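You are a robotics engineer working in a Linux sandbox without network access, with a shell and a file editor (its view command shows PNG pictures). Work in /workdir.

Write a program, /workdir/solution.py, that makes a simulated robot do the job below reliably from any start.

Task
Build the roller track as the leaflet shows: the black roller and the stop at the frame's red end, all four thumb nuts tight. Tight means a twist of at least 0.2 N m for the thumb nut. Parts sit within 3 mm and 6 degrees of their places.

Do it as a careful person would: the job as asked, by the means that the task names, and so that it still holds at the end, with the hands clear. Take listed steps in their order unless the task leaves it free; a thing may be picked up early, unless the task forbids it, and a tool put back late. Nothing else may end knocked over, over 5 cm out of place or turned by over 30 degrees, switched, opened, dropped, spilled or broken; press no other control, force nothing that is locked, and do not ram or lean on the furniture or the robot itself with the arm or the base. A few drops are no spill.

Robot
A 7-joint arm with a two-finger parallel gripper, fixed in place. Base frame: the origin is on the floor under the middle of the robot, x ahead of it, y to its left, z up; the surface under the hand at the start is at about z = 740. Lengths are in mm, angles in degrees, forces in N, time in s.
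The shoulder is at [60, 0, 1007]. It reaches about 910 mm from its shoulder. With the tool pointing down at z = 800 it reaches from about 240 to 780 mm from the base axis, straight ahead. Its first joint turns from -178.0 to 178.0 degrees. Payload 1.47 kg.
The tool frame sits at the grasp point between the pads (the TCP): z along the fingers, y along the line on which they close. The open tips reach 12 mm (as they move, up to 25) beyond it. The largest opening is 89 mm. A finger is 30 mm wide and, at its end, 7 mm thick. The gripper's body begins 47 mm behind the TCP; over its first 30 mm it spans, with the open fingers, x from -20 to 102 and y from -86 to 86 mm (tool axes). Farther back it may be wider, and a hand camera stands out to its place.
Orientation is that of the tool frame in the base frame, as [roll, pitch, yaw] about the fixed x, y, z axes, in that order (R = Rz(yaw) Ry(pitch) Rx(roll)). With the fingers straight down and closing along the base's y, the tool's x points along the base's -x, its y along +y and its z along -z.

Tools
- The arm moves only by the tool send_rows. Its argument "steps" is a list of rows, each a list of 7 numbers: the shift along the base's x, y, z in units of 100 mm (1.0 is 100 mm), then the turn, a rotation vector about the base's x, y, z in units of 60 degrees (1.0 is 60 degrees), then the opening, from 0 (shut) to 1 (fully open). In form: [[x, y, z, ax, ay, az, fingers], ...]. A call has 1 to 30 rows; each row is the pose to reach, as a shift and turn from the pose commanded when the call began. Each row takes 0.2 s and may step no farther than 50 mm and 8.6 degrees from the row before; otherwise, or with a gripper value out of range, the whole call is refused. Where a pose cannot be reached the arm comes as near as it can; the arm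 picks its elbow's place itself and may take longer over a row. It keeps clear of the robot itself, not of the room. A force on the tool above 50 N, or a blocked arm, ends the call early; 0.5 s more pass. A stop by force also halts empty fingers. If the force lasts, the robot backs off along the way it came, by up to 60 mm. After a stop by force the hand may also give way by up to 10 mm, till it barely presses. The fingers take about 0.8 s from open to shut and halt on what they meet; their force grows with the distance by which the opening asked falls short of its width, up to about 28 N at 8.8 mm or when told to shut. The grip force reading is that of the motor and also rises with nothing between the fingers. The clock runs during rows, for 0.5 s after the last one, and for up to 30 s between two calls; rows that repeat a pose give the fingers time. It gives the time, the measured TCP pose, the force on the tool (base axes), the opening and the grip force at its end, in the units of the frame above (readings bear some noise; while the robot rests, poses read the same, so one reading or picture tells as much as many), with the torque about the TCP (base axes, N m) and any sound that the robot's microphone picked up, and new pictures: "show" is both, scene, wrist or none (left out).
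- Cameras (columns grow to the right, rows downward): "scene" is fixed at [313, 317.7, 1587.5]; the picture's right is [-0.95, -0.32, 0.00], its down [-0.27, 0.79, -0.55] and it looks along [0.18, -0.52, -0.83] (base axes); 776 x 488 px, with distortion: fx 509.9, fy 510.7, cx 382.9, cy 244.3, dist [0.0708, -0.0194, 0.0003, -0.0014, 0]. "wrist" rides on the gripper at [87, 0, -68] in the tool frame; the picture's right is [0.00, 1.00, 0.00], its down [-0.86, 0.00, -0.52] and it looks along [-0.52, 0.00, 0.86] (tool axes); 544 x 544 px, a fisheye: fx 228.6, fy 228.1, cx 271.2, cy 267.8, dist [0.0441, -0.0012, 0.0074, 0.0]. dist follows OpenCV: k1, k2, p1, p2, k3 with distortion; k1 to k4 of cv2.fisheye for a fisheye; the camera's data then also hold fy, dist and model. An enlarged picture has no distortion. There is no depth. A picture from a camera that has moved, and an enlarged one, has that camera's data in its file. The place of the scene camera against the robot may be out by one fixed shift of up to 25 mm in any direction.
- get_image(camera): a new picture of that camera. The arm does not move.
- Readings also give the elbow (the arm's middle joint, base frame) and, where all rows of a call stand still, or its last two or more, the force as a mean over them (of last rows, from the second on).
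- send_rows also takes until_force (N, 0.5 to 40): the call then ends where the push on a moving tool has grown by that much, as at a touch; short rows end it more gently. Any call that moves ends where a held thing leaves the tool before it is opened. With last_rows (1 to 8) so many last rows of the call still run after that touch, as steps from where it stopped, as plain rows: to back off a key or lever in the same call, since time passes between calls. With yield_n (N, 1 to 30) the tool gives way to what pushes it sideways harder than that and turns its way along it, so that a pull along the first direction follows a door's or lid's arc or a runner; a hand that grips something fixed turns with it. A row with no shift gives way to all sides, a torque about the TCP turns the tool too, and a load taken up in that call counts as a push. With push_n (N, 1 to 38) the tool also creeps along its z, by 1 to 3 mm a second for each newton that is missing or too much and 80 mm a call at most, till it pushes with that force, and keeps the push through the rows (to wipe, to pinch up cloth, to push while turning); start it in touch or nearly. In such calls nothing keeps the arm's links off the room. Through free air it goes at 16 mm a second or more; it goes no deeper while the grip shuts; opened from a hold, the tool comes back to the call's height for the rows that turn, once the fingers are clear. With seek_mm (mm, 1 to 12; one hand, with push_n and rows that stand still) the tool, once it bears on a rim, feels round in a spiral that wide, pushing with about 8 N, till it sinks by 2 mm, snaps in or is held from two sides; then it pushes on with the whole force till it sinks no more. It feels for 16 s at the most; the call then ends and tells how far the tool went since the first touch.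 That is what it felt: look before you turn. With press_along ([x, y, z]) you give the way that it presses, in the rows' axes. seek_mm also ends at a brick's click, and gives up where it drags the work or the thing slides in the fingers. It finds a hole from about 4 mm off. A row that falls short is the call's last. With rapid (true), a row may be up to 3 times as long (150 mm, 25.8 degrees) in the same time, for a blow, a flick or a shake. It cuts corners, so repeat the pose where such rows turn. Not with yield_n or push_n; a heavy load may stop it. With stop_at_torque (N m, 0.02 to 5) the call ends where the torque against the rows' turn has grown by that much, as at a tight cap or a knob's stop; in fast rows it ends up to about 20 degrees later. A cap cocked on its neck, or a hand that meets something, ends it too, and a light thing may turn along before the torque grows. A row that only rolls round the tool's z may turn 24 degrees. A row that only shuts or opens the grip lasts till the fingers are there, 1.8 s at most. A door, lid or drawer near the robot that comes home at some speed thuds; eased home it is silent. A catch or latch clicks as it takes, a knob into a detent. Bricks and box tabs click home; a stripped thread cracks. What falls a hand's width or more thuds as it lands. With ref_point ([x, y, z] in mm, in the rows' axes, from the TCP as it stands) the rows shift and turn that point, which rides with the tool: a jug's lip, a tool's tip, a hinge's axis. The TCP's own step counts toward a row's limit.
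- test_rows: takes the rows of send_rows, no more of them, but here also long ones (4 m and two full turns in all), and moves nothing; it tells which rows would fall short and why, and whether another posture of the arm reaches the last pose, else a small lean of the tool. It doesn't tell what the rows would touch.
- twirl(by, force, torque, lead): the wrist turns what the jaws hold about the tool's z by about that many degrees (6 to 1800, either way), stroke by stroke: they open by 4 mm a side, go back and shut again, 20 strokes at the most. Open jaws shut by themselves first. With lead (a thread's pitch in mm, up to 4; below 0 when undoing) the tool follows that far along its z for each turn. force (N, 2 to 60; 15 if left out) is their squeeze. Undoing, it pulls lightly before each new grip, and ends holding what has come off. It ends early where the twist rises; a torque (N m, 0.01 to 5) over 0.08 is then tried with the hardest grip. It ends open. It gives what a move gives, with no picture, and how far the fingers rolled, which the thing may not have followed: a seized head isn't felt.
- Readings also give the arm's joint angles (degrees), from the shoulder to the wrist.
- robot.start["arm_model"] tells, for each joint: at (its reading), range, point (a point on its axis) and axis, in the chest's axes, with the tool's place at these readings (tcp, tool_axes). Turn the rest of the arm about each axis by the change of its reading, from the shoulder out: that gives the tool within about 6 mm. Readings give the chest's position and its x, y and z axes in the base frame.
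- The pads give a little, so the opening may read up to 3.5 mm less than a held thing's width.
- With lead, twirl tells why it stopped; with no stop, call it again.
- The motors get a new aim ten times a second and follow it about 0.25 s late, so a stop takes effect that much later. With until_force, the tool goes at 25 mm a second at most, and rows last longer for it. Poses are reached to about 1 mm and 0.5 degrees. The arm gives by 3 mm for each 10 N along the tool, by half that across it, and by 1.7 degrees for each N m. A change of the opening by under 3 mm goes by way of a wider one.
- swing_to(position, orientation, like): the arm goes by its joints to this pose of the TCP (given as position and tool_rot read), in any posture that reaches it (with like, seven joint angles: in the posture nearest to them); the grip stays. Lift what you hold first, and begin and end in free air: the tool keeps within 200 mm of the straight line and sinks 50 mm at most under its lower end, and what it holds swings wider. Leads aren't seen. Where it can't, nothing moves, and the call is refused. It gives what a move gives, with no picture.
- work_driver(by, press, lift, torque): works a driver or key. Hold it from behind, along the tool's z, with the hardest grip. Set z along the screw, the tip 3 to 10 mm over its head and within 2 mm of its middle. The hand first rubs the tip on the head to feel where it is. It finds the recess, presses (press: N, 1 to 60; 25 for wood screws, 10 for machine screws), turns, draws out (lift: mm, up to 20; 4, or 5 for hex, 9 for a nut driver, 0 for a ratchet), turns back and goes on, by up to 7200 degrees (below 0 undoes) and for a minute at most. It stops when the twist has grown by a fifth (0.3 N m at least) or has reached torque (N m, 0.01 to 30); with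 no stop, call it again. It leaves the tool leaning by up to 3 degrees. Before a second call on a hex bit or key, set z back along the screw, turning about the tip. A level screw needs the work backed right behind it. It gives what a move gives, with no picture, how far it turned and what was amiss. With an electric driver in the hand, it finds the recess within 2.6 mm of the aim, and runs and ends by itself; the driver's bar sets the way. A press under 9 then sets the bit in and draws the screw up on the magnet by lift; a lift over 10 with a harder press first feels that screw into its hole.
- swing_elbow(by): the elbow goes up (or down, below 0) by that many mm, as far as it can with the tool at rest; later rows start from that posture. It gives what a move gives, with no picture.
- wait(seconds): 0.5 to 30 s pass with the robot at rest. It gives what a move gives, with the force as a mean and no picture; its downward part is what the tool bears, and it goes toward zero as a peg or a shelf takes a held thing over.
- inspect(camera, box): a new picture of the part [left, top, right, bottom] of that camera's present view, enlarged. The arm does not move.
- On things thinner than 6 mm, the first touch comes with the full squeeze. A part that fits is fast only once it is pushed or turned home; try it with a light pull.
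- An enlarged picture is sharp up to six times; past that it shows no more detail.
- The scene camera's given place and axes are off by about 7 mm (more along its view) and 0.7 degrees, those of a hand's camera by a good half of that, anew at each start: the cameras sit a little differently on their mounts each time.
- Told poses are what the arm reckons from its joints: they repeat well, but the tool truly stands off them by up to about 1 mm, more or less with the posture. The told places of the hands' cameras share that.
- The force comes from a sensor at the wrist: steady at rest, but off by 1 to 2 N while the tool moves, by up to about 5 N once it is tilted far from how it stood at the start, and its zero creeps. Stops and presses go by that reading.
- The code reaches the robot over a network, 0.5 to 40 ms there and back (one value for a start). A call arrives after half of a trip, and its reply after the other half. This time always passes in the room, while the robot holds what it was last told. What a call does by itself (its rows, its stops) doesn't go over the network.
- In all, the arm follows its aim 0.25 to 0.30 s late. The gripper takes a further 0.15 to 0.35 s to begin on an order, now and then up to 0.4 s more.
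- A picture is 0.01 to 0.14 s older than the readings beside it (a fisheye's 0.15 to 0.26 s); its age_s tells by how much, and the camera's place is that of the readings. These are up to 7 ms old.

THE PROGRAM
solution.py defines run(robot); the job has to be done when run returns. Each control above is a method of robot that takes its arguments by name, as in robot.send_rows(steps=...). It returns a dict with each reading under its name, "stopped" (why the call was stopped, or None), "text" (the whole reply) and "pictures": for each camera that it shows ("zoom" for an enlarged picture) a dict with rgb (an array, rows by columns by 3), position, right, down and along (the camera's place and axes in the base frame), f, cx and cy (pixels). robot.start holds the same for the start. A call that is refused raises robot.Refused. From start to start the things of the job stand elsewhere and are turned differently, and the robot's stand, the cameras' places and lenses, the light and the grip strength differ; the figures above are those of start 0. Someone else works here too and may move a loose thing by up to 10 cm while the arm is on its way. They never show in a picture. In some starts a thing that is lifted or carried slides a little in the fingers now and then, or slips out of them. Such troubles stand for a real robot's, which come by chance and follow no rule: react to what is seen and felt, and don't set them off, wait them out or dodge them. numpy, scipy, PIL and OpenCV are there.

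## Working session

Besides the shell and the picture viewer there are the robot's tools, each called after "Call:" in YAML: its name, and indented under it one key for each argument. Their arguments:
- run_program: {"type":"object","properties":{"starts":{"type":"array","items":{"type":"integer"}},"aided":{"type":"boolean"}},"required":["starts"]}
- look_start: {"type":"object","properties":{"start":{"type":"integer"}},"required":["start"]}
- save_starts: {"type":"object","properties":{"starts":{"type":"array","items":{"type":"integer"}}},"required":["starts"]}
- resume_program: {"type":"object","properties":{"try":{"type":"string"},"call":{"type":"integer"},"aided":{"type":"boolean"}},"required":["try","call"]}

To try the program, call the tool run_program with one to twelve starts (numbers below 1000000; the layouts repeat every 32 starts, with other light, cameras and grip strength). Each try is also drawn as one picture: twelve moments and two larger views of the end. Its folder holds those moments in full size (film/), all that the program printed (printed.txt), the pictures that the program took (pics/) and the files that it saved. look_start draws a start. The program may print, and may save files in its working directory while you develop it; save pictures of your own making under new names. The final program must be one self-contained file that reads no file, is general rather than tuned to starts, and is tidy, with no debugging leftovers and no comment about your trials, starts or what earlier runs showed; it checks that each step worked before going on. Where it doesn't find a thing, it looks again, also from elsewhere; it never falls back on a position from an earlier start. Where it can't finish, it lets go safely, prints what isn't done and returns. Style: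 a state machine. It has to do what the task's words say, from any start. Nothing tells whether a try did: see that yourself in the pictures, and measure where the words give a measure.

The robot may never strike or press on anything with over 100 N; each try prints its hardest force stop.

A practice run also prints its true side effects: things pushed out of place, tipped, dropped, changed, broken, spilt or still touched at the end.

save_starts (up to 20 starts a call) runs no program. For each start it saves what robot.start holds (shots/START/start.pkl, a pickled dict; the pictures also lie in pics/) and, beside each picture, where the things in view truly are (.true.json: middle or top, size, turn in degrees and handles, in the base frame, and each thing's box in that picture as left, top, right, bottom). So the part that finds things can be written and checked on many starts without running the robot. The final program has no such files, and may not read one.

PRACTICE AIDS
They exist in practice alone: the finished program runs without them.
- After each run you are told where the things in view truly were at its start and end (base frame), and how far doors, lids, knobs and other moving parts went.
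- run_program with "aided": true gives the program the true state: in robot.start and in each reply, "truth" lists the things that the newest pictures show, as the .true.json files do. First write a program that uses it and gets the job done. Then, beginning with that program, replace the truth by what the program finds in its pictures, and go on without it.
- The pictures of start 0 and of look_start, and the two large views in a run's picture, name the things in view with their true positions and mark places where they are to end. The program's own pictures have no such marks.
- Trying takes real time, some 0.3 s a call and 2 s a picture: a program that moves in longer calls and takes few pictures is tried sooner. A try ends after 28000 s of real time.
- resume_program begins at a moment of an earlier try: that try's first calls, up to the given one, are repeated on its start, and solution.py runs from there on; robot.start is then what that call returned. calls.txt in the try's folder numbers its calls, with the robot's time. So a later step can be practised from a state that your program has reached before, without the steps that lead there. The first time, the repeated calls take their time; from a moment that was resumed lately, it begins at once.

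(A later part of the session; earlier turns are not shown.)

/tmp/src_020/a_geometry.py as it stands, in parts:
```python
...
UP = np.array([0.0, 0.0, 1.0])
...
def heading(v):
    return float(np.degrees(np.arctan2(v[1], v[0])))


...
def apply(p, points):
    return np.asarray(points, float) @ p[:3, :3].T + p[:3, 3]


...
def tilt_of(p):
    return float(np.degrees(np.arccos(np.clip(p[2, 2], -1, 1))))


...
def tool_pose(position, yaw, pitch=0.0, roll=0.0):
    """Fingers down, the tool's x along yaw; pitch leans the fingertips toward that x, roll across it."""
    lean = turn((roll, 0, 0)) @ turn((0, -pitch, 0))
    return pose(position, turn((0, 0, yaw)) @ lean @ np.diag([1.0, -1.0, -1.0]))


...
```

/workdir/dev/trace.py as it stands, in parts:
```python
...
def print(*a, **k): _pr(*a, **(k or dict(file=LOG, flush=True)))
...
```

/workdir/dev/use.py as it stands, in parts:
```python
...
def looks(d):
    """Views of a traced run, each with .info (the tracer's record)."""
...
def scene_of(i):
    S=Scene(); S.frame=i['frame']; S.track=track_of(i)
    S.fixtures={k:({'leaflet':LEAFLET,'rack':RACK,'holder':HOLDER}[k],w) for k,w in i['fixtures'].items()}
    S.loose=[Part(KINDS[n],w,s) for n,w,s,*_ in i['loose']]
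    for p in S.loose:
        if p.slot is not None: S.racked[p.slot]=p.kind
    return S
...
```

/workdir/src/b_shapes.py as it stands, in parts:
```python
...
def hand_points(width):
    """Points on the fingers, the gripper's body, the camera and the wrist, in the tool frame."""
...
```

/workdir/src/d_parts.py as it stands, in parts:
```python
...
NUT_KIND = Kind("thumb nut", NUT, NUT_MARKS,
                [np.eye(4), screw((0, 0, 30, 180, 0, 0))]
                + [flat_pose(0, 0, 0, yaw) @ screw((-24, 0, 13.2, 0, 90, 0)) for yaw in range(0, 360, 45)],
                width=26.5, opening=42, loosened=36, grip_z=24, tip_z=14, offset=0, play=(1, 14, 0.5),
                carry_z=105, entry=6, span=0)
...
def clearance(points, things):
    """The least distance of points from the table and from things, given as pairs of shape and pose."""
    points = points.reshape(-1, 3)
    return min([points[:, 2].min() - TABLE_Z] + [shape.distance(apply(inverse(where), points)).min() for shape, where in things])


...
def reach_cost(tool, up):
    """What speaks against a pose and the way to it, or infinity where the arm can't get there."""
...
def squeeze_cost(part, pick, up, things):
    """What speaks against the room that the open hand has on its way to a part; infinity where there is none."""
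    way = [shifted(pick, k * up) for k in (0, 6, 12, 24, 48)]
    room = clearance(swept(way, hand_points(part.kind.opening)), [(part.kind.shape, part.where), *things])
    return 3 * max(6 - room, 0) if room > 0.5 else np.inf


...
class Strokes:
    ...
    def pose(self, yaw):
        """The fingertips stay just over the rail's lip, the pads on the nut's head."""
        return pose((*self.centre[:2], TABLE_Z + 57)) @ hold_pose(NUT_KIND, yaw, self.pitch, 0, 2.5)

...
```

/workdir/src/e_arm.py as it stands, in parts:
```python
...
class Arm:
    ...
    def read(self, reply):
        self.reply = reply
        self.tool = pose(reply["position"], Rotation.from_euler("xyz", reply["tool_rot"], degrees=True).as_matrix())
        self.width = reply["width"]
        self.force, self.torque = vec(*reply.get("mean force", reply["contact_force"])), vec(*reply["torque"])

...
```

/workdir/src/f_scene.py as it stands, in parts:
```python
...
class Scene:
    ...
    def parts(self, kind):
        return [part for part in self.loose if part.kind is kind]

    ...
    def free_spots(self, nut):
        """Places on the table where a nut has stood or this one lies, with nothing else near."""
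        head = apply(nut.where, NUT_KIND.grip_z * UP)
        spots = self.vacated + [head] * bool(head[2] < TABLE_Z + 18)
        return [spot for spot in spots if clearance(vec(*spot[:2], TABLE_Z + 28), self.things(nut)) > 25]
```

```bash
cd /workdir; cat src/f_scene.py
```

```text
# --------------------------------------------------------------------------------------
# What stands where, as far as the pictures have shown it.
# --------------------------------------------------------------------------------------
EITHER_WAY = np.eye(4), HALF_TURN
ALL_YAWS = np.arange(0, 180, 3)
CLOSE = 300.0


def apart(where, point):
    return norm((place_of(where) - point)[:2])


def sight(view, shape, guesses, others=()):
    """The best fit near guesses of a shape that stands on the table, or None."""
    fits = [fit(view, shape, guess, ON_TABLE, others, (20, 12, 6, 3, 2)) for guess in guesses]
    return max((found for found in fits if found.share > 0.55), key=lambda found: found.support, default=None)


def candidates(view, marks, centre, span, count=3, variants=(np.eye(4),), known=(), lift=0.0):
    yaws = [0] if marks is NUT_MARKS else ALL_YAWS
    found = search(view, marks, centre, span, yaws, known, lift)
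    return [guess @ variant for guess, _ in found[:count] for variant in variants]


def distinct(kind, fits, share):
    """Of fits that the picture bears out to a share, the best one for each part."""
    kept = []
    for found in sorted(fits, key=lambda found: -found.support):
        if found.share > share and not any(kind.coincide(other.where, found.where) for other in kept):
            kept.append(found)
    return kept


def face_up(roller):
    """A roller's pose, spun about its axle so that its z points as far up as it can."""
    across = unit(np.cross(UP, roller[:3, 0]))
    return pose(place_of(roller), np.column_stack([roller[:3, 0], across, np.cross(roller[:3, 0], across)]))


def fit_stray(view, kind, guess, attitude, known, raised):
    """Fits a part that lies flat on the table, or at any slant on something else. It can't lie inside of things."""
    def attempt(start, reaches):
        found = fit(view, kind.shape, start, spread, known, reaches, attitude)
        if kind is RAIL_KIND and found.share > 0.4:
            found = fit_lengthwise(view, RAIL, found.where, spread, known)
        inside = clearance(apply(found.where, kind.shape.edges(300 * UP)[0]), known) < -5
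        return Fit(found.where) if inside else found

    spread = ANYHOW if raised else ON_TABLE * (1, 1, 1, 1, 1, 3)
    best = attempt(guess, (16, 10, 6, 3, 2))
    if not raised:
        return replace(best, support=1.15 * best.support)
    if kind is not RAIL_KIND:
        ray = unit(place_of(guess) - place_of(view.camera))
        for depth, slant in product((0, -10, 10), (12, -12, 24, -24) if kind in ROLLER_KINDS else (0,)):
            start = shifted(guess, depth * ray) @ attitude @ screw((0, 0, 0, 0, slant, 0)) @ inverse(attitude)
            best = max(best, attempt(start, (14, 10, 6, 4, 3, 2)), key=lambda found: found.support)
    return best


def redness(view, frame):
    pixels = view.project(apply(frame, grid(np.arange(166, 186, 3), (-100, -90, -80, 80, 90, 100), FRAME_TOP)))
    return float((view.sample(view.score(RED), pixels) * view.shows(pixels)).sum())


class Scene:
    def __init__(self):
        self.frame, self.track = None, FRAME
        self.fixtures, self.loose = {}, []
        self.vacated = []       # where nuts have stood
        self.mirages = []       # where a part seemed to lie, but a close look showed none
        self.racked = [None] * len(RACK_PLACES)

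    def built(self):
        return [] if self.frame is None else [(self.track, self.frame)]

    def standing(self):
        return self.built() + list(self.fixtures.values())

    def parts(self, kind):
        return [part for part in self.loose if part.kind is kind]

    def things(self, but=None, kind=None):
        """All that is known to stand on the table, but for one part or all parts of one kind."""
        parts = [(part.kind.shape, part.where) for part in self.loose if part is not but and part.kind is not kind]
        return self.standing() + parts

    def see_frame(self, view, others=(), needed=True):
        """The frame's pose in this picture, which shares the errors of the arm's present posture."""
        found = fit(view, self.track, self.frame, (20, 20, 0.15, 0.03, 0.03, 6), others)
        if not needed and (found.share < 0.55 or found.support < 80):
            return self.frame
        distance, angle = gap(found.where, self.frame)
        if found.share < (0.4 if distance < 5 and angle < 1.5 else 0.55):
            guesses = candidates(view, FRAME_MARKS, place_of(self.frame), 130, variants=EITHER_WAY)
            guesses = [guess for guess in guesses if gap(guess, self.frame)[1] < 90]
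            found = sight(view, self.track, guesses, others)
            if not found:
                raise Setback("the frame is not to be seen")
        self.frame = levelled(found.where)
        return found.where

    def see_leaflet(self, view):
        centre = place_of(self.frame)
        outward = azimuth(centre)
        found = search(view, LEAFLET_MARKS, centre + 200 * toward(outward), 250, outward - 90 + np.arange(-60, 61, 3))
        if found:
            self.fixtures["leaflet"] = LEAFLET, found[0][0] @ LEAFLET_LEAN

    def see_rack(self, view, centre, span):
        """Finds the rack; its slots look alike, so each pose is weighed against those a slot farther on."""
        known = [self.fixtures["rack"][1]] if "rack" in self.fixtures else []
        found = sight(view, FULL_RACK, known) or sight(view, FULL_RACK, candidates(view, RACK_MARKS, centre, span))
        if not found:
            return False
        best = found
        for shift in (53, -53, 106, -106):
            other = fit(view, FULL_RACK, found.where @ pose((0, shift, 0)), ON_TABLE, (), (4, 2))
            best = other if other.support > best.support + 6 * len(known) else best
        rack = min((best.where @ way for way in EITHER_WAY), key=lambda where: sum(gap(where, k)[1] for k in known))
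        self.fixtures["rack"] = RACK, levelled(rack)
        return True

    def see_racked(self, view):
        """Notes for each slot in plain view whether a steel roller, the black one or none lies in it."""
        rack, eye = self.fixtures["rack"][1], place_of(view.camera)
        for k, place in enumerate(RACK_PLACES):
            where = rack @ place
            facing = unit(np.cross(where[:3, 0], np.cross(eye - place_of(where), where[:3, 0])))
            points = apply(where, grid(np.linspace(-55, 55, 12), (-4, 0, 4), 0)) + 13 * unit(facing + UP)
            behind = cast([(STEEL_ROLLER, rack @ other) for other in RACK_PLACES if other is not place], eye, points)[1]
            pixels = view.project(points[view.shows(view.project(points)) & (behind == NOTHING)])
            if len(pixels) >= 9:
                wood, table, black = (view.sample(view.score(colour), pixels).mean() for colour in (WOOD, NOTHING, BLACK))
                self.racked[k] = None if wood + table > 0.6 else BLACK_KIND if black > 0.65 else STEEL_KIND

    def see_rollers(self, view, centre, span):
        """Lists the rollers in the rack. Those right under the camera have to lie straight in their slots."""
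        if not self.see_rack(view, centre, span + 160):
            return
        self.see_racked(view)
        rack = self.fixtures["rack"][1]
        self.loose = [part for part in self.loose if part.slot is None]
        strays = [part for part in self.loose if part.kind in ROLLER_KINDS]
        racked = [Part(kind, rack @ RACK_PLACES[k], k) for k, kind in enumerate(self.racked) if kind]
        self.loose += [part for part in racked if not any(part.kind.coincide(part.where, s.where) for s in strays)]
        for part in racked:
            if part in self.loose and gap(part.where, view.tool)[0] < 190:
                found = fit(view, part.kind.shape, part.where, (2, 1, 0.5, 0.01, 0.3, 0.5), self.things(part), (4, 2))
                if found.share < 0.5 and found.support < 0:
                    self.taken(part)

    def see_stop(self, view, centre, span):
        guesses = candidates(view, STOP_MARKS, centre, span, known=self.built())
        found = sight(view, STOP_IN_HOLDER, guesses, self.built())
        if found and found.support > 25:
            self.fixtures["holder"] = HOLDER, found.where
            self.note(STOP_KIND, [Fit(found.where @ pose(7 * UP))])

    def see_rails(self, view, centre, span):
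        others = self.things(kind=RAIL_KIND)
        guesses = candidates(view, RAIL_MARKS, centre, span, 4, RAIL_KIND.attitudes, self.built())
        fits = [fit(view, RAIL, guess, ON_TABLE, others, (20, 12, 6, 3, 2)) for guess in guesses]
        fits = [fit_lengthwise(view, RAIL, found.where, ON_TABLE, others) for found in distinct(RAIL_KIND, fits, 0.4)]
        self.note(RAIL_KIND, distinct(RAIL_KIND, fits, 0.7))

    def see_nuts(self, view, centre, span):
        guesses = candidates(view, NUT_MARKS, centre, span, 8, known=self.built())
        fits = [fit(view, NUT, guess, ON_TABLE, self.built(), (8, 4, 2)) for guess in guesses]
        self.note(NUT_KIND, distinct(NUT_KIND, fits, 0.7))

    def see_parts(self, view, kind, centre, span):
        """Brings up to date which parts of a kind lie ready near a point."""
        self.loose = [part for part in self.loose if part.kind is not kind or apart(part.where, centre) > span / 2
                      or part.stray and gap(part.where, view.camera)[0] > CLOSE]
        see = {STOP_KIND: self.see_stop, RAIL_KIND: self.see_rails, NUT_KIND: self.see_nuts}.get(kind, self.see_rollers)
        see(view, centre, span)

    def see_strays(self, view, kind, centre, span):
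        """Adds a part that lies anyhow near a point, on the table or on top of other things."""
        known, fits = self.things(), []
        for lift in (0, 22, 48):
            for guess in candidates(view, kind.marks, centre, span, 2, known=known, lift=lift):
                fits += [fit_stray(view, kind, guess, attitude, known, lift > 0) for attitude in kind.attitudes]
        fits = [found for found in fits if found.share > (0.78 if kind is NUT_KIND else 0.6) and found.support > 15]
        fits = [found for found in fits if gap(found.where, view.camera)[0] < CLOSE
                or all(apart(found.where, spot) > 30 for spot in self.mirages)]
        if fits:
            found = max(fits, key=lambda attempt: attempt.support)
            self.loose.append(Part(kind, face_up(found.where) if kind in ROLLER_KINDS else found.where, stray=True))

    def note(self, kind, fits):
        """Lists parts that were seen, in place of earlier sightings of the same."""
        for found in fits:
            self.loose = [part for part in self.loose if part.kind is not kind or not kind.coincide(found.where, part.where)]
            if clearance(apply(found.where, [kind.grip_z * UP]), self.built()) > 10:
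                self.loose.append(Part(kind, found.where))

    def see_seated(self, view, kind, seat):
        """The part on its seat if the picture bears that out better than a part caught high above it, else None."""
        frame = self.see_frame(view, [(kind.shape, self.frame @ seat)])
        if kind is NUT_KIND:
            spread, lifts = (0.7, 0.7, 2, 0.5, 0.5, 0.1), [(0, 0), (-6, 0)]
        else:
            slant = np.degrees(kind.entry / kind.span)
            spread = (2, 0.3, 0.05, 0.1, 0.05, 0.2)
            lifts = [(0, 0), (kind.entry / 2, slant), (kind.entry / 2, -slant), (kind.entry, 0)]
        fits = [fit(view, kind.shape, frame @ seat @ screw((0, 0, z, 0, angle, 0)), spread, [(self.track, frame)], (5, 3, 2))
                for z, angle in lifts]
        best = max(fits, key=lambda found: found.share + 0.06 * (found is fits[0]))
        aside = norm((inverse(frame @ seat) @ best.where)[:2, 3])
        return best.where if best.share > 0.5 and aside < 2.8 and (best is fits[0] or kind is NUT_KIND) else None

    def taken(self, part):
        self.loose.remove(part)
        if part.slot is not None:
            self.racked[part.slot] = None
        if part.kind is NUT_KIND and not part.stray:
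            self.vacated.append(place_of(part.where))

    def free_spots(self, nut):
        """Places on the table where a nut has stood or this one lies, with nothing else near."""
        head = apply(nut.where, NUT_KIND.grip_z * UP)
        spots = self.vacated + [head] * bool(head[2] < TABLE_Z + 18)
        return [spot for spot in spots if clearance(vec(*spot[:2], TABLE_Z + 28), self.things(nut)) > 25]
```

```bash
cd /workdir; cat src/g_machine.py
```

```text
# --------------------------------------------------------------------------------------
# The job, as a state machine. Each state is a method that returns the next state.
# --------------------------------------------------------------------------------------
FREE_Z = TABLE_Z + 140
TIGHT = 0.2
NUT_TRAVEL = 6.0
MOST_SETBACKS = 12


def overview(around, out):
    return tool_pose(SHOULDER * (1, 1, 0) + out * toward(around) + 1130 * UP, around, 25)


def close_view(point):
    """A pose from which the camera sees the table round a point, clear of the fingers."""
    around, out = azimuth(point), radius(point)
    position = SHOULDER * (1, 1, 0) + max(out - 50, 250) * toward(around) + (FREE_Z + 10) * UP
    return drawn_in(tool_pose(position, around, np.interp(out, (350, 650), (0, 25))))


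class Builder:
    def __init__(self, robot):
        self.arm, self.scene = Arm(robot), Scene()
        self.steps, self.step = [], None
        self.setbacks = 0       # in this step
        self.misses = 0         # with this grip
        self.placed = False     # this step's part was let go on its seat
        self.last_seen = None   # where a missing part may be
        self.shunned = []       # grips that have failed in this step
        self.grip, self.held, self.goal, self.strokes = None, None, None, None

    def run(self):
        state = self.find_frame
        while state:
            try:
                state = state() if self.setbacks <= MOST_SETBACKS else self.finish()
            except (Setback, self.arm.robot.Refused) as setback:
                print(f"Setback at {self.step.name if self.step else 'the start'}: {setback}.")
                self.setbacks += 1
                state = self.recover if self.setbacks <= MOST_SETBACKS + 2 else None

    # ---- Moves ----

    def move(self, poses, **options):
        if not self.arm.send(poses, **options):
            raise Setback(self.arm.reply["stopped"] or "the arm fell short")

    def glide(self, poses):
        """A move in free air that ends at rest."""
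        try:
            self.move(poses, rest=2)
        finally:
            self.arm.settle()

    def rise(self, height):
        self.glide(straight(self.arm.aim, drawn_in(shifted(self.arm.aim, height * UP)), 25))

    def travel(self, goal):
        """Rises clear of things, goes across and comes down to a pose."""
        arm, points = self.arm, hand_points(self.arm.width)
        if self.held is not None:
            points = np.concatenate([points, apply(self.held, outline(self.step.kind.shape))])

        def raised(tool):
            if self.held is None:
                return drawn_in(shifted(tool, max(0, FREE_Z - tool[2, 3]) * UP))
            return drawn_in(shifted(tool, max(0, TABLE_Z + self.step.kind.carry_z - (tool @ self.held)[2, 3]) * UP))

        distance, angle = gap(arm.aim, goal)
        if distance < 15 and angle < 10:
            return self.glide(straight(arm.aim, goal))
        start, end = raised(arm.aim), raised(goal)
        self.glide(straight(arm.aim, start) + route(start, end, points, self.tall()) + straight(end, goal))

    def tall(self):
        return [thing for name, thing in self.scene.fixtures.items() if name == "leaflet"]

    def holding(self):
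        return self.held is not None and -2.5 < self.arm.width - self.step.kind.width < 5

    # ---- States: finding things ----

    def find_frame(self):
        arm = self.arm
        arm.line(drawn_in(shifted(arm.aim, max(0, 1110 - arm.aim[2, 3]) * UP)))
        start = azimuth(place_of(arm.tool))
        for around in sorted((-60, -25, 10, 45, 80), key=lambda angle: abs(angle - start / 2)):
            arm.swing(overview(around, 400))
            arm.send([arm.aim], rest=1)
            found = search(arm.look(), FRAME_MARKS, SHOULDER + 550 * toward(around), 450, ALL_YAWS)
            if found and found[0][1] > 0.7:
                self.scene.frame = found[0][0]
                return self.calibrate
        raise Setback("the frame was not found")

    def calibrate(self):
        """Looks at the frame from several sides, to learn where the camera truly sits on the hand."""
        arm, frame, views = self.arm, self.scene.frame, []
        if frame[:3, 1] @ (place_of(frame) - SHOULDER) < 0:
            frame = frame @ HALF_TURN
        for x, y, z, yaw, pitch in ((0, -40, 200, 90, 25), (-60, -40, 160, 170, 0), (-130, 0, 150, 90, 0),
                                    (130, 0, 150, 90, 0), (60, -40, 160, 10, 0)):
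            self.travel(drawn_in(frame @ tool_pose((x, y, z), yaw, pitch)))
            views.append(arm.look())
        guesses = candidates(views[0], FRAME_MARKS, place_of(frame), 130, 1, EITHER_WAY)
        if not guesses:
            raise Setback("the frame is not to be seen")
        mount, found = calibrate(views, max(guesses, key=lambda where: sum(redness(view, where) for view in views)))
        if found.share < 0.6:
            raise Setback("the views of the frame don't agree")
        arm.mount, self.scene.frame, self.setbacks = mount, found.where, 0
        self.steps = leaflet_steps(np.sign(found.where[:3, 1] @ (place_of(found.where) - SHOULDER)))
        return self.survey

    def survey(self):
        """Takes in the whole table from above."""
        scene, centre = self.scene, place_of(self.scene.frame)
        self.travel(overview(azimuth(centre), radius(centre) - 90))
        view = self.arm.look()
        scene.see_frame(view)
        scene.see_leaflet(view)
        for kind, span in ((STEEL_KIND, 360), (STOP_KIND, 640), (RAIL_KIND, 600), (NUT_KIND, 340)):
            scene.see_parts(view, kind, centre, span)
        return self.choose

    def choose(self):
        self.step = next((step for step in self.steps if not step.done), None)
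        self.setbacks, self.placed, self.last_seen, self.shunned, self.scene.mirages = 0, False, None, [], []
        return self.approach if self.step else self.finish

    def hunt(self):
        """Looks for missing parts where they were last seen, on the frame, and then all over the table."""
        scene, kind, centre = self.scene, self.step.kind, place_of(self.scene.frame)
        wanted = sum(step.kind is kind and not step.done for step in self.steps)
        spots = [spot for spot in (self.last_seen, centre) if spot is not None]
        lookouts = [(close_view(spot), spot, 200) for spot in spots]
        for aside, out in product((0, 35, -35, 70, -70), (330, 560)):
            around = float(np.clip(azimuth(centre) + aside, -110, 110))
            lookouts.append((overview(around, out), SHOULDER + (out + 30) * toward(around), 300))
        for count, (lookout, spot, span) in enumerate(lookouts, 1):
            self.travel(lookout)
            view = self.arm.look()
            scene.see_frame(view, needed=False)
            scene.see_parts(view, kind, spot, span)
            if len(scene.parts(kind)) < wanted:
                scene.see_strays(view, kind, spot, span)
            if (count >= len(spots) or len(scene.parts(kind)) >= wanted) and self.plan_grip():
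                return self.approach
        raise Setback("no such part was found within reach")

    # ---- States: bringing a part to its seat ----

    def plan_grip(self, aimed_at=None):
        """The best grip on a part for this step, or None. The one already gone for comes first, then fallen ones."""
        scene, step = self.scene, self.step

        def rank(part):
            return aimed_at is None or apart(part.where, aimed_at) > 25, not part.stray, radius(place_of(part.where))

        for part in sorted(scene.parts(step.kind), key=rank):
            if part.kind is NUT_KIND and tilt_of(part.where) > 25:
                grip = righting_grip(part, scene.free_spots(part), scene.things(part), self.shunned)
            else:
                grip = best_grip(part, scene.frame @ step.seat, scene.things(part), scene.standing(), self.shunned)
            if grip:
                return grip
        return None

    def approach(self):
        """Goes over the part and looks, until the hand stands where the picture says it should."""
        arm, scene, kind = self.arm, self.scene, self.step.kind
        arm.opening = kind.opening
        self.grip = self.plan_grip()
        for _ in range(5):
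            if not self.grip:
                raise Setback("no part is in sight that the hand can take")
            over, spot = self.grip.over(), place_of(self.grip.part.where)
            self.travel(over)
            view, count = arm.look(), len(scene.parts(kind))
            scene.see_parts(view, kind, spot, 130)
            if len(scene.parts(kind)) < count:
                scene.see_strays(view, kind, spot, 110)
            if len(scene.parts(kind)) < count:
                scene.mirages.append(spot)
            self.grip, self.last_seen = self.plan_grip(spot), spot
            if self.grip and max(gap(over, self.grip.over())) < 20:
                return self.take
        raise Setback("the part doesn't stay in one place")

    def take(self):
        arm, grip = self.arm, self.grip
        self.glide(straight(arm.aim, shifted(grip.pick, 36 * grip.up)))
        self.shunned.append(grip.pick)
        arm.line(grip.pick, 5, until_force=8)
        if gap(arm.tool, grip.pick)[0] > 4:
            raise Setback("the fingers met something on the way to the part")
        arm.grip(0)
        self.held, self.misses = grip.held, 0
        self.scene.taken(grip.part)
        if not self.holding():
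            raise Setback("the fingers didn't close on the part")
        self.move(straight(arm.aim, shifted(grip.pick, 30 * grip.up), 10))
        return self.align if grip.rest is None else self.put_down

    def see_held(self, view):
        """Measures how the part sits in the fingers."""
        kind = self.step.kind
        found = fit_held(view, kind.shape, self.arm.tool @ self.grip.held, kind.play)
        if not self.holding() or found.share < {NUT_KIND: 0.4, STEEL_KIND: 0.55}.get(kind, 0.68):
            raise Setback("the part is not to be seen in the fingers")
        self.held = inverse(self.arm.tool) @ found.where
        return kind.shape, found.where

    def align(self):
        """Carries the part to its seat, and measures it and the frame in one picture."""
        def aim_at(frame):
            seat = frame @ self.step.seat
            self.goal = seat @ flat_pose(0, 0, 0, self.grip.turn) @ inverse(self.held)
            if not reachable(self.goal, -3) or seatable(kind, self.goal, self.scene.standing()) < -2:
                raise Setback("the hand can't bring the part to its seat as it holds it")
            return drawn_in(shifted(self.goal, seat[:3, :3] @ self.step.lookout + 12 * self.misses * UP))

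        kind = self.step.kind
        hover = aim_at(self.scene.frame)
        for _ in range(4):
            self.travel(hover)
            view = self.arm.look()
            hover = aim_at(self.scene.see_frame(view, [self.see_held(view)]))
            distance, angle = gap(self.arm.aim, hover)
            if distance < 4 and angle < 2.5:
                return self.insert
        raise Setback("the part doesn't come to rest over its seat")

    def lower(self, force):
        """Presses the part down, giving way sideways to slopes; tells how far over its seat it bears."""
        arm, beyond = self.arm, 5 if self.step.kind is NUT_KIND else 9
        touched = arm.press(pose((*arm.aim[:2, 3], self.goal[2, 3] - beyond), self.goal[:3, :3]), force)
        if not self.holding():
            raise Setback("the part left the fingers")
        if not touched:
            raise Setback("the part doesn't meet its seat")
        return arm.tool[2, 3] - self.goal[2, 3]

    def insert(self):
        arm, kind, goal = self.arm, self.step.kind, self.goal
        above = drawn_in(shifted(goal, self.step.lookout[2] * UP))
        self.glide(straight(arm.aim, above) + straight(above, shifted(goal, (kind.entry + 4) * UP)))
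        leeway = 2.8 if kind in (NUT_KIND, RAIL_KIND) else 4.5
        if self.lower(6.5) < leeway or self.lower(11) < leeway:
            return self.release
        if kind in (NUT_KIND, RAIL_KIND):
            return self.feel
        raise Setback("the part doesn't go onto its seat")

    def feel(self):
        """Feels for the studs. A rail that one stud has taken is swayed about it until the other does too."""
        arm = self.arm
        if self.step.kind is NUT_KIND:
            arm.seek()
            if not -4 < self.lower(6.5) < 2.8 or apart(arm.tool, place_of(self.goal)) > 5:
                raise Setback("the nut doesn't go onto its stud")
            return self.release
        if arm.tool[2, 3] - self.goal[2, 3] > 11.5:
            arm.seek()
        height, middle = self.lower(8), place_of(arm.aim)
        for aside in (1.5, -1.5, 3, -3):
            if height > 2.8:
                arm.line(pose(middle + aside * arm.aim[:3, 1] - UP, self.goal[:3, :3]), 1.0, until_force=8)
                height = self.lower(8)
        if height > 4.5:
            raise Setback("the rail doesn't go over its studs")
        return self.release

    def release(self):
        self.arm.grip(self.step.kind.loosened)
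        self.held, self.placed = None, True
        return self.check

    def check(self):
        """Steps back and aside, and sees whether the part sits where the leaflet has it."""
        arm, scene, step = self.arm, self.scene, self.step
        above = drawn_in(shifted(self.goal, 60 * UP))
        inward = above[:3, 1] * np.copysign(1, above[:3, 1] @ (place_of(scene.frame) - place_of(above)))
        back = -50 * toward(tool_angles(above)[0]) * (step.kind in ROLLER_KINDS)
        for aside in (0, 40) if step.kind is NUT_KIND else (55, -55):
            lookout = drawn_in(shifted(above, aside * inward + back))
            self.glide(straight(arm.aim, above, 25) + straight(above, lookout))
            if scene.see_seated(arm.look(), step.kind, step.seat) is not None:
                return self.screw_on if step.kind is NUT_KIND else self.tick_off
        self.placed, self.last_seen = False, place_of(scene.frame @ step.seat)
        raise Setback("the part doesn't sit in its place")

    def tick_off(self):
        step = self.step
        seat = shifted(step.seat, -NUT_TRAVEL * UP) if step.kind is NUT_KIND else step.seat
        self.scene.track = self.scene.track.joined(step.kind.shape, seat, step.kind is RAIL_KIND)
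        step.done = True
        return self.choose

    # ---- States: the thumb nuts ----

    def stroke(self, first, last, lift=0.0, side=0.0, step=20.0):
        """Poses that turn the hand about the stud from one yaw to another."""
        yaws = np.linspace(first, last, int(abs(first - last) / step) + 2)[1:]
        return [shifted(self.strokes.pose(yaw), lift * UP + side * toward(yaw + 90)) for yaw in yaws]

    def wind_back(self, to):
        """Lets go of the nut and turns the open hand back."""
        now = self.strokes.yaw(self.arm.aim)
        self.arm.grip(NUT_KIND.loosened)
        self.move(self.stroke(now, to, 2) + self.stroke(to, to, 0.8), rest=1, rapid=True)

    def twist(self):
        """The torque about the stud's axis that the hand feels."""
        arm = self.arm
        return arm.torque[2] + np.cross(place_of(arm.tool) - self.strokes.centre, arm.force)[2] / 1000

    def screw_on(self):
        """Runs the nut down stroke by stroke until it bears on the rail."""
        arm = self.arm
        strokes = self.strokes = plan_strokes(place_of(self.scene.frame @ self.step.seat), self.tall())
        if not strokes:
            raise Setback("the nut is out of reach")
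        self.travel(drawn_in(shifted(strokes.pose(strokes.first), 30 * UP)))
        self.move(straight(arm.aim, shifted(strokes.pose(strokes.first), 0.8 * UP), 5), until_force=8)
        turned = 0
        while turned < 3600:
            idle = arm.force
            arm.grip(0)
            if abs(arm.width - NUT_KIND.width) > 2.5:
                raise Setback("the nut is not on its stud")
            strokes.centre = strokes.centre + 0.07 * (arm.force - idle) * (1, 1, 0)
            free = arm.send(self.stroke(strokes.first, strokes.last), rapid=True, stop_at_torque=0.12)
            turned += max(strokes.first - strokes.yaw(arm.tool), 60)
            self.wind_back(strokes.first)
            if not free and turned > 1800:
                return self.tighten
        raise Setback("the nut doesn't come to bear")

    def tighten(self):
        """Turns on in short steps, leaning on one pad for more friction, until the pads slip on the nut."""
        arm, strokes, best = self.arm, self.strokes, 0.0
        for _ in range(4):
            idle = self.twist()
            arm.grip(0)
            for goal in self.stroke(strokes.first, strokes.first - 60, 0, 1.5, 8):
                arm.send([goal])
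                best = max(best, self.twist() - idle)
            self.wind_back(strokes.first)
            if best > 1.4 * TIGHT:
                break
        if best < 1.1 * TIGHT:
            raise Setback(f"the nut took only {best:.2f} N m")
        self.rise(30)
        return self.tick_off

    # ---- States: when something went wrong, and the end ----

    def recover(self):
        """Draws back, and goes on from what the hand holds and what stands on the seat."""
        arm = self.arm
        if self.holding():
            self.misses += 1
            if arm.ease_up(22):
                return self.align if self.misses < 3 and self.grip.rest is None else self.put_down
            self.placed = self.holding() and gap(arm.tool @ self.held, self.scene.frame @ self.step.seat)[0] < 15
        if self.held is not None or self.last_seen is None:
            self.held, self.last_seen = None, place_of(arm.tool)
        arm.grip(self.step.kind.loosened if self.step else FULL_OPENING)
        arm.line(drawn_in(shifted(arm.aim, min(50, max(0, 1000 - arm.aim[2, 3])) * UP)), 20, rest=2)
        arm.settle()
        if not self.step:
            return self.find_frame
        return self.check if self.placed else self.hunt

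    def put_down(self):
        """Stands a fallen nut up, or takes a part that is badly held back to where it lay."""
        arm, grip = self.arm, self.grip
        slide = place_of(grip.pick @ grip.held) - place_of(grip.pick @ self.held)
        goal = shifted(grip.pick, slide) if grip.rest is None else grip.rest
        self.travel(drawn_in(shifted(goal, 34 * grip.up)))
        self.glide(straight(arm.aim, shifted(goal, 14 * grip.up)))
        arm.press(shifted(goal, -4 * grip.up), 4)
        self.last_seen = place_of(arm.tool @ self.held)
        arm.grip(self.step.kind.opening)
        self.held, self.setbacks = None, self.setbacks + 1
        self.glide(straight(arm.aim, drawn_in(shifted(arm.aim, 45 * grip.up)), 15))
        return self.hunt

    def finish(self):
        """Sets down what the hand may still hold, draws it clear and tells what is left undone."""
        arm = self.arm
        if self.holding():
            arm.press(shifted(arm.aim, (TABLE_Z - arm.aim[2, 3]) * UP), 5)
        if self.step:
            arm.grip(self.step.kind.opening)
        self.held = None
        arm.line(drawn_in(shifted(arm.aim, max(0, 950 - arm.aim[2, 3]) * UP)), 25)
        for name in [step.name for step in self.steps if not step.done] if self.steps else ["the whole track"]:
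            print(f"Not done: {name}.")
        return None


def run(robot):
    Builder(robot).run()
```

```bash
cd /workdir; cat dev/trace.py dev/use.py dev/ed.py dev/snap.py dev/sum.py; ls dev runs
```

```text
# ======== practice-only tracing ========
import os, pickle, time, traceback
np.set_printoptions(precision=2, suppress=True, linewidth=250)
LOG = open('log.txt', 'w')
LOOKS = []
WATCHDOG = 1600
def P(*a): print(*a, file=LOG, flush=True)
def fmt(w): return '(%.1f %.1f %.1f | %.2f %.2f %.2f)' % (*place_of(w), *Rotation.from_matrix(w[:3, :3]).as_euler('xyz', degrees=True))
class Spy:
    def __init__(s, robot): s.r = robot; s.start = robot.start; s.Refused = robot.Refused; s.n = 0; s.last = None
    def __getattr__(s, name):
        def call(**k):
            if s.last and s.last.get('time', 0) - s.start.get('time', 0) > WATCHDOG: raise RuntimeError('watchdog')
            out = getattr(s.r, name)(**k); s.n += 1; s.last = out; return out
        return call
_send, _look, _fit, _cal = Arm.send, Arm.look, fit, calibrate
def send(a, poses, rest=0, **o):
    ok = _send(a, poses, rest, **o); l = a.reply; g = poses[-1]
    P('  #%d t%.1f n%d' % (a.robot.n, l['time'], len(poses)), ' '.join('%s=%s' % (k[:9], v) for k, v in o.items()), place_of(a.tool).round(1), np.round(tool_angles(a.tool), 1), 'e', (place_of(a.tool) - place_of(g)).round(1), 'F', a.force.round(1), 'T', a.torque, 'w', a.width, l['grip_force'], 'q', np.round(l['joint angles']).astype(int), 'S%.0f' % stretch(a.tool), '' if ok else 'STOP ' + (l['stopped'] or 'short')[:90], l.get('sound', ''))
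    if 'seek_mm' in o: P('      seek', l.get('the tool went since the first touch'), l['stopped'])
    return ok
TOLD = []
def look(a):
    v = _look(a); tr = a.robot.last.get('truth'); S = B.scene
    LOOKS.append(dict(n=a.robot.n, tool=a.tool, width=a.width, mount=a.mount, table=a.table, truth=tr, state=B.state, step=B.step.name if B.step else '', held=B.held, frame=S.frame,
                      fixtures={k: w for k, (_, w) in S.fixtures.items()}, loose=[(p.kind.name, p.where, p.slot, p.stray) for p in S.loose], vacated=list(S.vacated), done=[s.done for s in B.steps]))
    pickle.dump(LOOKS, open('looks.pkl', 'wb')); P('  #%d LOOK %d' % (a.robot.n, len(LOOKS) - 1)); return v
DEPTH = [0]
def logged(f, tag):
    def g(view, shape, guess, *a, **k):
        DEPTH[0] += 1; t0 = time.process_time()
        try: r = f(view, shape, guess, *a, **k)
        finally: DEPTH[0] -= 1
        name = next((n for n, s in globals().items() if s is shape), 'track' if shape is B.scene.track else 'joined')
        if not DEPTH[0]: P('     ', tag, name, 'q%.2f s%.0f' % (r.share, r.support), fmt(r.where), 'moved', fmt(inverse(guess) @ r.where), '%.1fs' % (time.process_time() - t0))
        return r
    return g
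fit, fit_held = logged(fit, 'fit'), logged(fit_held, 'held')
def quiet(f, tag):
    def g(S, view, kind, *a):
        DEPTH[0] += 1; t0 = time.process_time()
        try: return f(S, view, kind, *a)
        finally:
            DEPTH[0] -= 1
            P('     ', tag, '%.1fs' % (time.process_time() - t0), *[('S' if p.stray else '') + ('slot%d' % p.slot if p.slot is not None else fmt(p.where)) for p in S.parts(kind)])
    return g
Scene.see_parts, Scene.see_strays = quiet(Scene.see_parts, 'parts'), quiet(Scene.see_strays, 'strays')
_pr = print
def print(*a, **k): _pr(*a, **(k or dict(file=LOG, flush=True)))
def calibrate(views, frame):
    m, f = _cal(views, frame); P('      cal', m, fmt(f.where), f.share); return m, f
_ps = plan_strokes
def plan_strokes(*a):
    r = _ps(*a); P('      strokes', r); return r
Arm.send, Arm.look = send, look
def traced(name):
    f = getattr(Builder, name)
    def g(b):
        b.state = name; P('==', name, '|', b.step.name if b.step else '', '' if b.held is None else 'held ' + fmt(inverse(b.held)))
        try: return f(b)
        except Setback as e: P('!! SETBACK', e); raise
    setattr(Builder, name, g)
import inspect as _i
_src = ['find_frame', 'calibrate', 'survey', 'approach', 'take', 'align', 'insert', 'release', 'screw_on', 'tighten', 'recover', 'finish', 'put_down', 'check', 'hunt', 'feel']
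for _n in _src:
    if hasattr(Builder, _n): traced(_n)
def run(robot):
    global B
    B = Builder(Spy(robot)); B.state = ''
    try: B.run()
    except Exception: P(traceback.format_exc()); _pr(traceback.format_exc()[-400:])
    P('END', B.arm.reply['time']); _pr('done', sum(s.done for s in B.steps))
import glob,pickle,sys,time,os
from PIL import Image
for _f in sorted(glob.glob('/workdir/src/*.py')): exec(compile(open(_f).read(),_f,'exec'))
np.set_printoptions(precision=2,suppress=True,linewidth=200)
def load(d):
    L=pickle.load(open(f'/workdir/runs/{d}/log.pkl','rb'))
    T=None
    if isinstance(L,tuple): L,T=L
    V=[]; tc=None
    for l in L:
        c=table_colour(l[1]['rgb']); tc=c if c is not None else tc
        v=View(l[1],tc,np.zeros(6),pose(l[2],l[3]),l[5] if len(l)>5 else 89); v.tag=l[0]; v.truth=l[4]; V.append(v)
    return V,T
def draw(view,things,others=(),scale=2,im=None,crop=None):
    if im is None: im=cv2.resize(view.picture['rgb'],None,fx=scale,fy=scale,interpolation=cv2.INTER_CUBIC)
    for shape,where in things:
        P,N,C=visible_edges(view,shape,where,others)
        if not len(P): continue
        px=view.project(apply(where,P)); o=find_edges(view,px,N,C,3)
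        for p,x in zip(px,o):
            c=(0,255,0) if abs(x)<0.6 else (255,255,0) if abs(x)<1.2 else (255,0,0) if np.isfinite(x) else (255,0,255)
            cv2.circle(im,tuple(np.round(((p+.5)*scale-.5)*16).astype(int).tolist()),16,c,-1,cv2.LINE_AA,4)
    return im
def tile(ims,cols,out='/workdir/v/a.png'):
    h=max(i.shape[0] for i in ims);w=max(i.shape[1] for i in ims)
    M=np.zeros((-(-len(ims)//cols)*h,cols*w,3),np.uint8)
    for k,i in enumerate(ims):
        if i.dtype!=np.uint8: i=np.clip(i*255,0,255).astype(np.uint8)
        if i.ndim==2: i=np.dstack([i]*3)
        M[k//cols*h:k//cols*h+i.shape[0],k%cols*w:k%cols*w+i.shape[1]]=i
    Image.fromarray(M).save(out)
def rect(view,W,xr,yr,res=0.25,grid=10):
    xs=np.arange(xr[0],xr[1],res); ys=np.arange(yr[1],yr[0],-res)
    X,Y=np.meshgrid(xs,ys)
    uv=view.project(apply(W,np.dstack([X,Y,0*X]))).astype(np.float32)
    im=cv2.remap(view.picture['rgb'],uv[...,0],uv[...,1],cv2.INTER_CUBIC).copy()
    if grid:
        for x in np.arange(np.ceil(xr[0]/grid)*grid,xr[1],grid):
            u=int(round((x-xr[0])/res)); im[::4,min(u,im.shape[1]-1)]=(255,0,255); cv2.putText(im,'%g'%x,(u+1,10),0,.35,(255,255,0))
        for y in np.arange(np.ceil(yr[0]/grid)*grid,yr[1],grid):
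            v=int(round((yr[1]-y)/res)); im[min(v,im.shape[0]-1),::4]=(255,0,255); cv2.putText(im,'%g'%y,(1,v-1),0,.35,(255,255,0))
    return im
def tpose(t,z=740,dyaw=0): return flat_pose(*t['centre'][:2],z,t['yaw']+dyaw)
import json
def looks(d):
    """Views of a traced run, each with .info (the tracer's record)."""
    L=pickle.load(open(f'/workdir/runs/{d}/looks.pkl','rb')); V=[]
    files=[f for f in sorted(glob.glob(f'/workdir/runs/{d}/pics/*_wrist.png'),key=lambda f:int(os.path.basename(f).split('_')[0])) if not f.endswith('/000_wrist.png')]
    byn={int(os.path.basename(f).split('_')[0]):f for f in files}
    for k,l in enumerate(L):
        f=files[k] if len(files)>=len(L) else None
        if f is None: break
        p=json.load(open(f[:-3]+'json')); p['rgb']=np.array(Image.open(f).convert('RGB'))
        v=View(p,l['table'],l['mount'],l['tool'],l['width']); v.info=l; v.file=f; V.append(v)
    return V
def near(truth,name,p):
    c=[t for t in truth or [] if name in t['name']]
    return min(c,key=lambda t:norm(np.subtract(t['centre'],p))) if c else None
def far_of(F): return np.sign(F[:3,1]@(place_of(F)-SHOULDER))
def step_of(i): return next(s for s in leaflet_steps(far_of(i['frame'])) if s.name==i['step'])
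def track_of(i):
    t=FRAME
    for s,d in zip(leaflet_steps(far_of(i['frame'])),i['done']):
        if d: t=t.joined(s.kind.shape,shifted(s.seat,-6*UP) if s.kind is NUT_KIND else s.seat,s.kind is RAIL_KIND)
    return t
def six(w): return np.r_[place_of(w),rotvec_of(w[:3,:3])]
KINDS={k.name:k for k in (STEEL_KIND,BLACK_KIND,STOP_KIND,RAIL_KIND,NUT_KIND)}
TNAME={'steel roller':'steel roller','black roller':'brake','stop':'end stop','rail':'guide rail','thumb nut':'thumb nut'}
CENTRE={'rail':(0,17,10),'stop':(0,0,27),'thumb nut':(0,0,15)}
def scene_of(i):
    S=Scene(); S.frame=i['frame']; S.track=track_of(i)
    S.fixtures={k:({'leaflet':LEAFLET,'rack':RACK,'holder':HOLDER}[k],w) for k,w in i['fixtures'].items()}
    S.loose=[Part(KINDS[n],w,s) for n,w,s,*_ in i['loose']]
    for p in S.loose:
        if p.slot is not None: S.racked[p.slot]=p.kind
    return S
def versus(i,kind,w):
    c=apply(w,CENTRE.get(kind.name,(0,0,0))); t=near(i['truth'],TNAME[kind.name],c)
    return 'none' if t is None else '%s yaw%.0f/%d tilt%.0f/%d'%(((c-t['centre'])@turn((0,0,yaw_of(w)))).round(1),yaw_of(w),t['yaw'],np.degrees(np.arccos(min(1,w[2,2]))),t['tilt'])
def load(f):
    global s,cur
    cur='/workdir/src/'+f; s=open(cur).read()
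def save(): open(cur,'w').write(s)
def rep(a,b):
    global s
    assert s.count(a)==1,(s.count(a),a)
    s=s.replace(a,b); save()
def between(a,b,new):
    global s
    i=s.index(a); j=s.index(b,i) if b else len(s)
    s=s[:i]+new+s[j:]; save()
# snap.py RUN LOOK -> dev/_snap.py : state of a traced run at a look, for resumed experiments
import sys,pickle,base64
L=pickle.load(open(f'/workdir/runs/{sys.argv[1]}/looks.pkl','rb'))[int(sys.argv[2])]
L.pop('truth')
import numpy as np
def plain(x):
    if isinstance(x,np.ndarray): return {'__a':x.tolist()}
    if isinstance(x,dict): return {k:plain(v) for k,v in x.items()}
    if isinstance(x,(list,tuple)): return [plain(v) for v in x]
    if isinstance(x,np.generic): return x.item()
    return x
open('/workdir/dev/_snap.py','w').write('''
def _un(x):
    if isinstance(x, dict): return np.array(x['__a']) if '__a' in x else {k: _un(v) for k, v in x.items()}
    return [_un(v) for v in x] if isinstance(x, list) else x
SNAP = _un(%r)
def restored(robot):
    global B
    B = Builder(Spy(robot)); B.state = 'exp'; i = SNAP; S = B.scene
    B.arm.mount, B.arm.table, S.frame, B.held = i['mount'], i['table'], i['frame'], i['held']
    B.steps = leaflet_steps(np.sign(S.frame[:3, 1] @ (place_of(S.frame) - SHOULDER)))
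    for s, d in zip(B.steps, i['done']):
        s.done = d
        if d: S.track = S.track.joined(s.kind.shape, shifted(s.seat, -6 * UP) if s.kind is NUT_KIND else s.seat, s.kind is RAIL_KIND)
    B.step = next((s for s in B.steps if s.name == i['step']), None)
    S.fixtures = {k: ({'leaflet': LEAFLET, 'rack': RACK, 'holder': HOLDER}[k], w) for k, w in i['fixtures'].items()}
    K = {k.name: k for k in (STEEL_KIND, BLACK_KIND, STOP_KIND, RAIL_KIND, NUT_KIND)}
    S.loose = [Part(K[n], w, *s) for n, w, *s in i['loose']]; S.vacated = i.get('vacated', [])
    for p in S.loose:
        if p.slot is not None: S.racked[p.slot] = p.kind
    if B.held is not None: B.arm.opening = 0
    return B
''' % plain(L))
print('call',L['n'],L['state'],L['step'])
import sys,glob,re
for d in sorted(glob.glob(f'/workdir/runs/{sys.argv[1]}_start*'),key=lambda s:int(s.split('start')[-1])):
    try: L=open(d+'/log.txt').read().split('\n')
    except Exception: print(d,'no log'); continue
    out=[];last=None
    for n,l in enumerate(L):
        if l.startswith(('Setback','NOT SEATED','Traceback')) or l.startswith('Not done') and not L[n-1].startswith('Not done'):
            t=l.replace('Setback at ','').replace('steel roller in ','').replace('thumb nut on the','nut').replace('rail at the ','').replace('stopped in ','')[:95]
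            if t==last: out[-1]+='+' if len(out[-1])<120 else ''
            else: out.append(f'L{n} {t}')
            last=t
    print(d.split('/')[-1],next((l for l in L[::-1] if l.startswith('END')),'?'),*out,sep='\n   ' if out else ' ')
dev:
_snap.py
build.sh
c.sh
ed.py
evroll.py
exp.py
held.py
layouts.py
lib0.py
lib1.py
lib2.py
mont.py
nuts.py
railerr.py
rect.py
show.sh
snap.py
sum.py
t1.py
t2.py
trace.py
truth.py
twist.py
use.py
x.py

runs:
002_start1
004_start1
005_start1
006_start7
007_start11
007_start13
007_start20
007_start23
008_start15
008_start7
009_start10
009_start11
009_start3
009_start4
010_start7
011_start7
012_start7
013_start13
013_start16
013_start3
013_start7
014_start3
015_start0
015_start11
015_start2
015_start23
015_start3
015_start7
016_start0
016_start11
016_start2
016_start23
016_start3
016_start7
017_start23
018_start23
019_start0
019_start11
019_start2
019_start23
019_start3
019_start5
019_start6
019_start7
020_start0
020_start1
020_start10
020_start11
020_start12
020_start13
020_start14
020_start23
020_start3
020_start4
020_start8
020_start9
021_start10
021_start12
021_start17
021_start18
021_start19
021_start21
021_start22
021_start24
021_start25
021_start26
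021_start27
021_start29
```

```bash
cd /workdir; cat > /tmp/v7.py <<'EOF'
exec(open('/workdir/dev/use.py').read())
V=looks('021_start10'); i=V[52].info; S=scene_of(i); S.vacated=i['vacated']
nut=S.parts(NUT_KIND)[0]; print(nut.where, S.free_spots(nut), [t for t in i['truth'] if 'nut' in t['name']])
things=S.things(nut); spots=S.free_spots(nut)
def picks_of(nut):
    head, swing = apply(nut.where, NUT_KIND.grip_z * UP), tilt_of(nut.where)
    headings = range(0, 360, 30) if swing > 165 else [heading(nut.where[:3, 2])]
    swing, height = (swing - 90, NUT_KIND.width / 2) if swing > 125 else (swing, NUT_KIND.grip_z)
    print('head',head,'swing',swing)
    picks = []
    for way, pitch in product((1, -1), range(-30, 71, 5)):
        later = pitch + way * swing
        for yaw, x, z in product(headings if -31 < later < 71 else (), (0, -6, 6, -10, 10), (16, 20, 23)):
            pad = pose((-x, 0, -z))
            pick = tool_pose(head, yaw + 90 - 90 * way, pitch) @ pad
            rc=reach_cost(pick, UP); cl=clearance(apply(pick, hand_points(NUT_KIND.width)), ())
            picks.append((way,pitch,later,yaw,x,z,rc,cl,squeeze_cost(nut,pick,UP,things) if rc<np.inf and cl>1.5 else np.inf))
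    return np.array(picks)
P=picks_of(nut); print(len(P),(P[:,6]<np.inf).sum(),(P[:,7]>1.5).sum(),(P[:,8]<np.inf).sum()); print(P[P[:,8]<np.inf][:40])
EOF
python3 /tmp/v7.py
```

```text
[[   1.     -0.01   -0.    246.65]
 [  -0.01   -1.      0.   -324.67]
 [  -0.     -0.     -1.    770.  ]
 [   0.      0.      0.      1.  ]] [array([ 250.58, -400.66,  740.  ]), array([ 233.59, -483.12,  740.  ]), array([ 246.65, -324.67,  746.  ])] [{'name': 'thumb nut', 'centre': [246.0, -325.0, 755.0], 'size': [27.0, 27.0, 30.0], 'yaw': 68.0, 'tilt': 180, 'foot_top_z': [740.0, 770.0]}, {'name': 'thumb nut', 'centre': [518.0, -250.0, 809.0], 'size': [27.0, 27.0, 30.0], 'yaw': -66.0, 'tilt': 0, 'foot_top_z': [794.0, 824.0]}, {'name': 'thumb nut', 'centre': [532.0, -470.0, 809.0], 'size': [27.0, 27.0, 30.0], 'yaw': -168.0, 'tilt': 0, 'foot_top_z': [794.0, 824.0]}, {'name': 'thumb nut', 'centre': [326.0, -263.0, 809.0], 'size': [27.0, 27.0, 30.0], 'yaw': -31.0, 'tilt': 0, 'foot_top_z': [794.0, 824.0]}]
head [ 246.65 -324.67  746.  ] swing 89.99996772554931
1080 934 36 18
[[  1.   -30.    60.    90.    10.    23.     2.35   1.85   9.52]
 [  1.   -30.    60.   150.    10.    23.     2.29   1.85   9.52]
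 [  1.   -30.    60.   180.    10.    23.     0.     1.85   9.52]
 [  1.   -30.    60.   210.    10.    23.     0.     1.85   9.52]
 [  1.   -30.    60.   240.    10.    23.     0.     1.85   9.52]
 [  1.   -30.    60.   270.    10.    23.     0.     1.85   9.52]
 [  1.   -25.    65.    90.    10.    23.     2.93   2.16   8.45]
 [  1.   -25.    65.   150.    10.    23.     2.88   2.16   8.45]
 [  1.   -25.    65.   180.    10.    23.     0.     2.16   8.45]
 [  1.   -25.    65.   210.    10.    23.     0.     2.16   8.45]
 [  1.   -25.    65.   240.    10.    23.     0.     2.16   8.45]
 [  1.   -25.    65.   270.    10.    23.     0.     2.16   8.45]
 [  1.   -20.    70.    90.    10.    23.     3.47   2.5    7.32]
 [  1.   -20.    70.   150.    10.    23.     3.42   2.5    7.32]
 [  1.   -20.    70.   180.    10.    23.     0.     2.5    7.32]
 [  1.   -20.    70.   210.    10.    23.     0.     2.5    7.32]
 [  1.   -20.    70.   240.    10.    23.     0.     2.5    7.32]
 [  1.   -20.    70.   270.    10.    23.     0.     2.5    7.32]]
```

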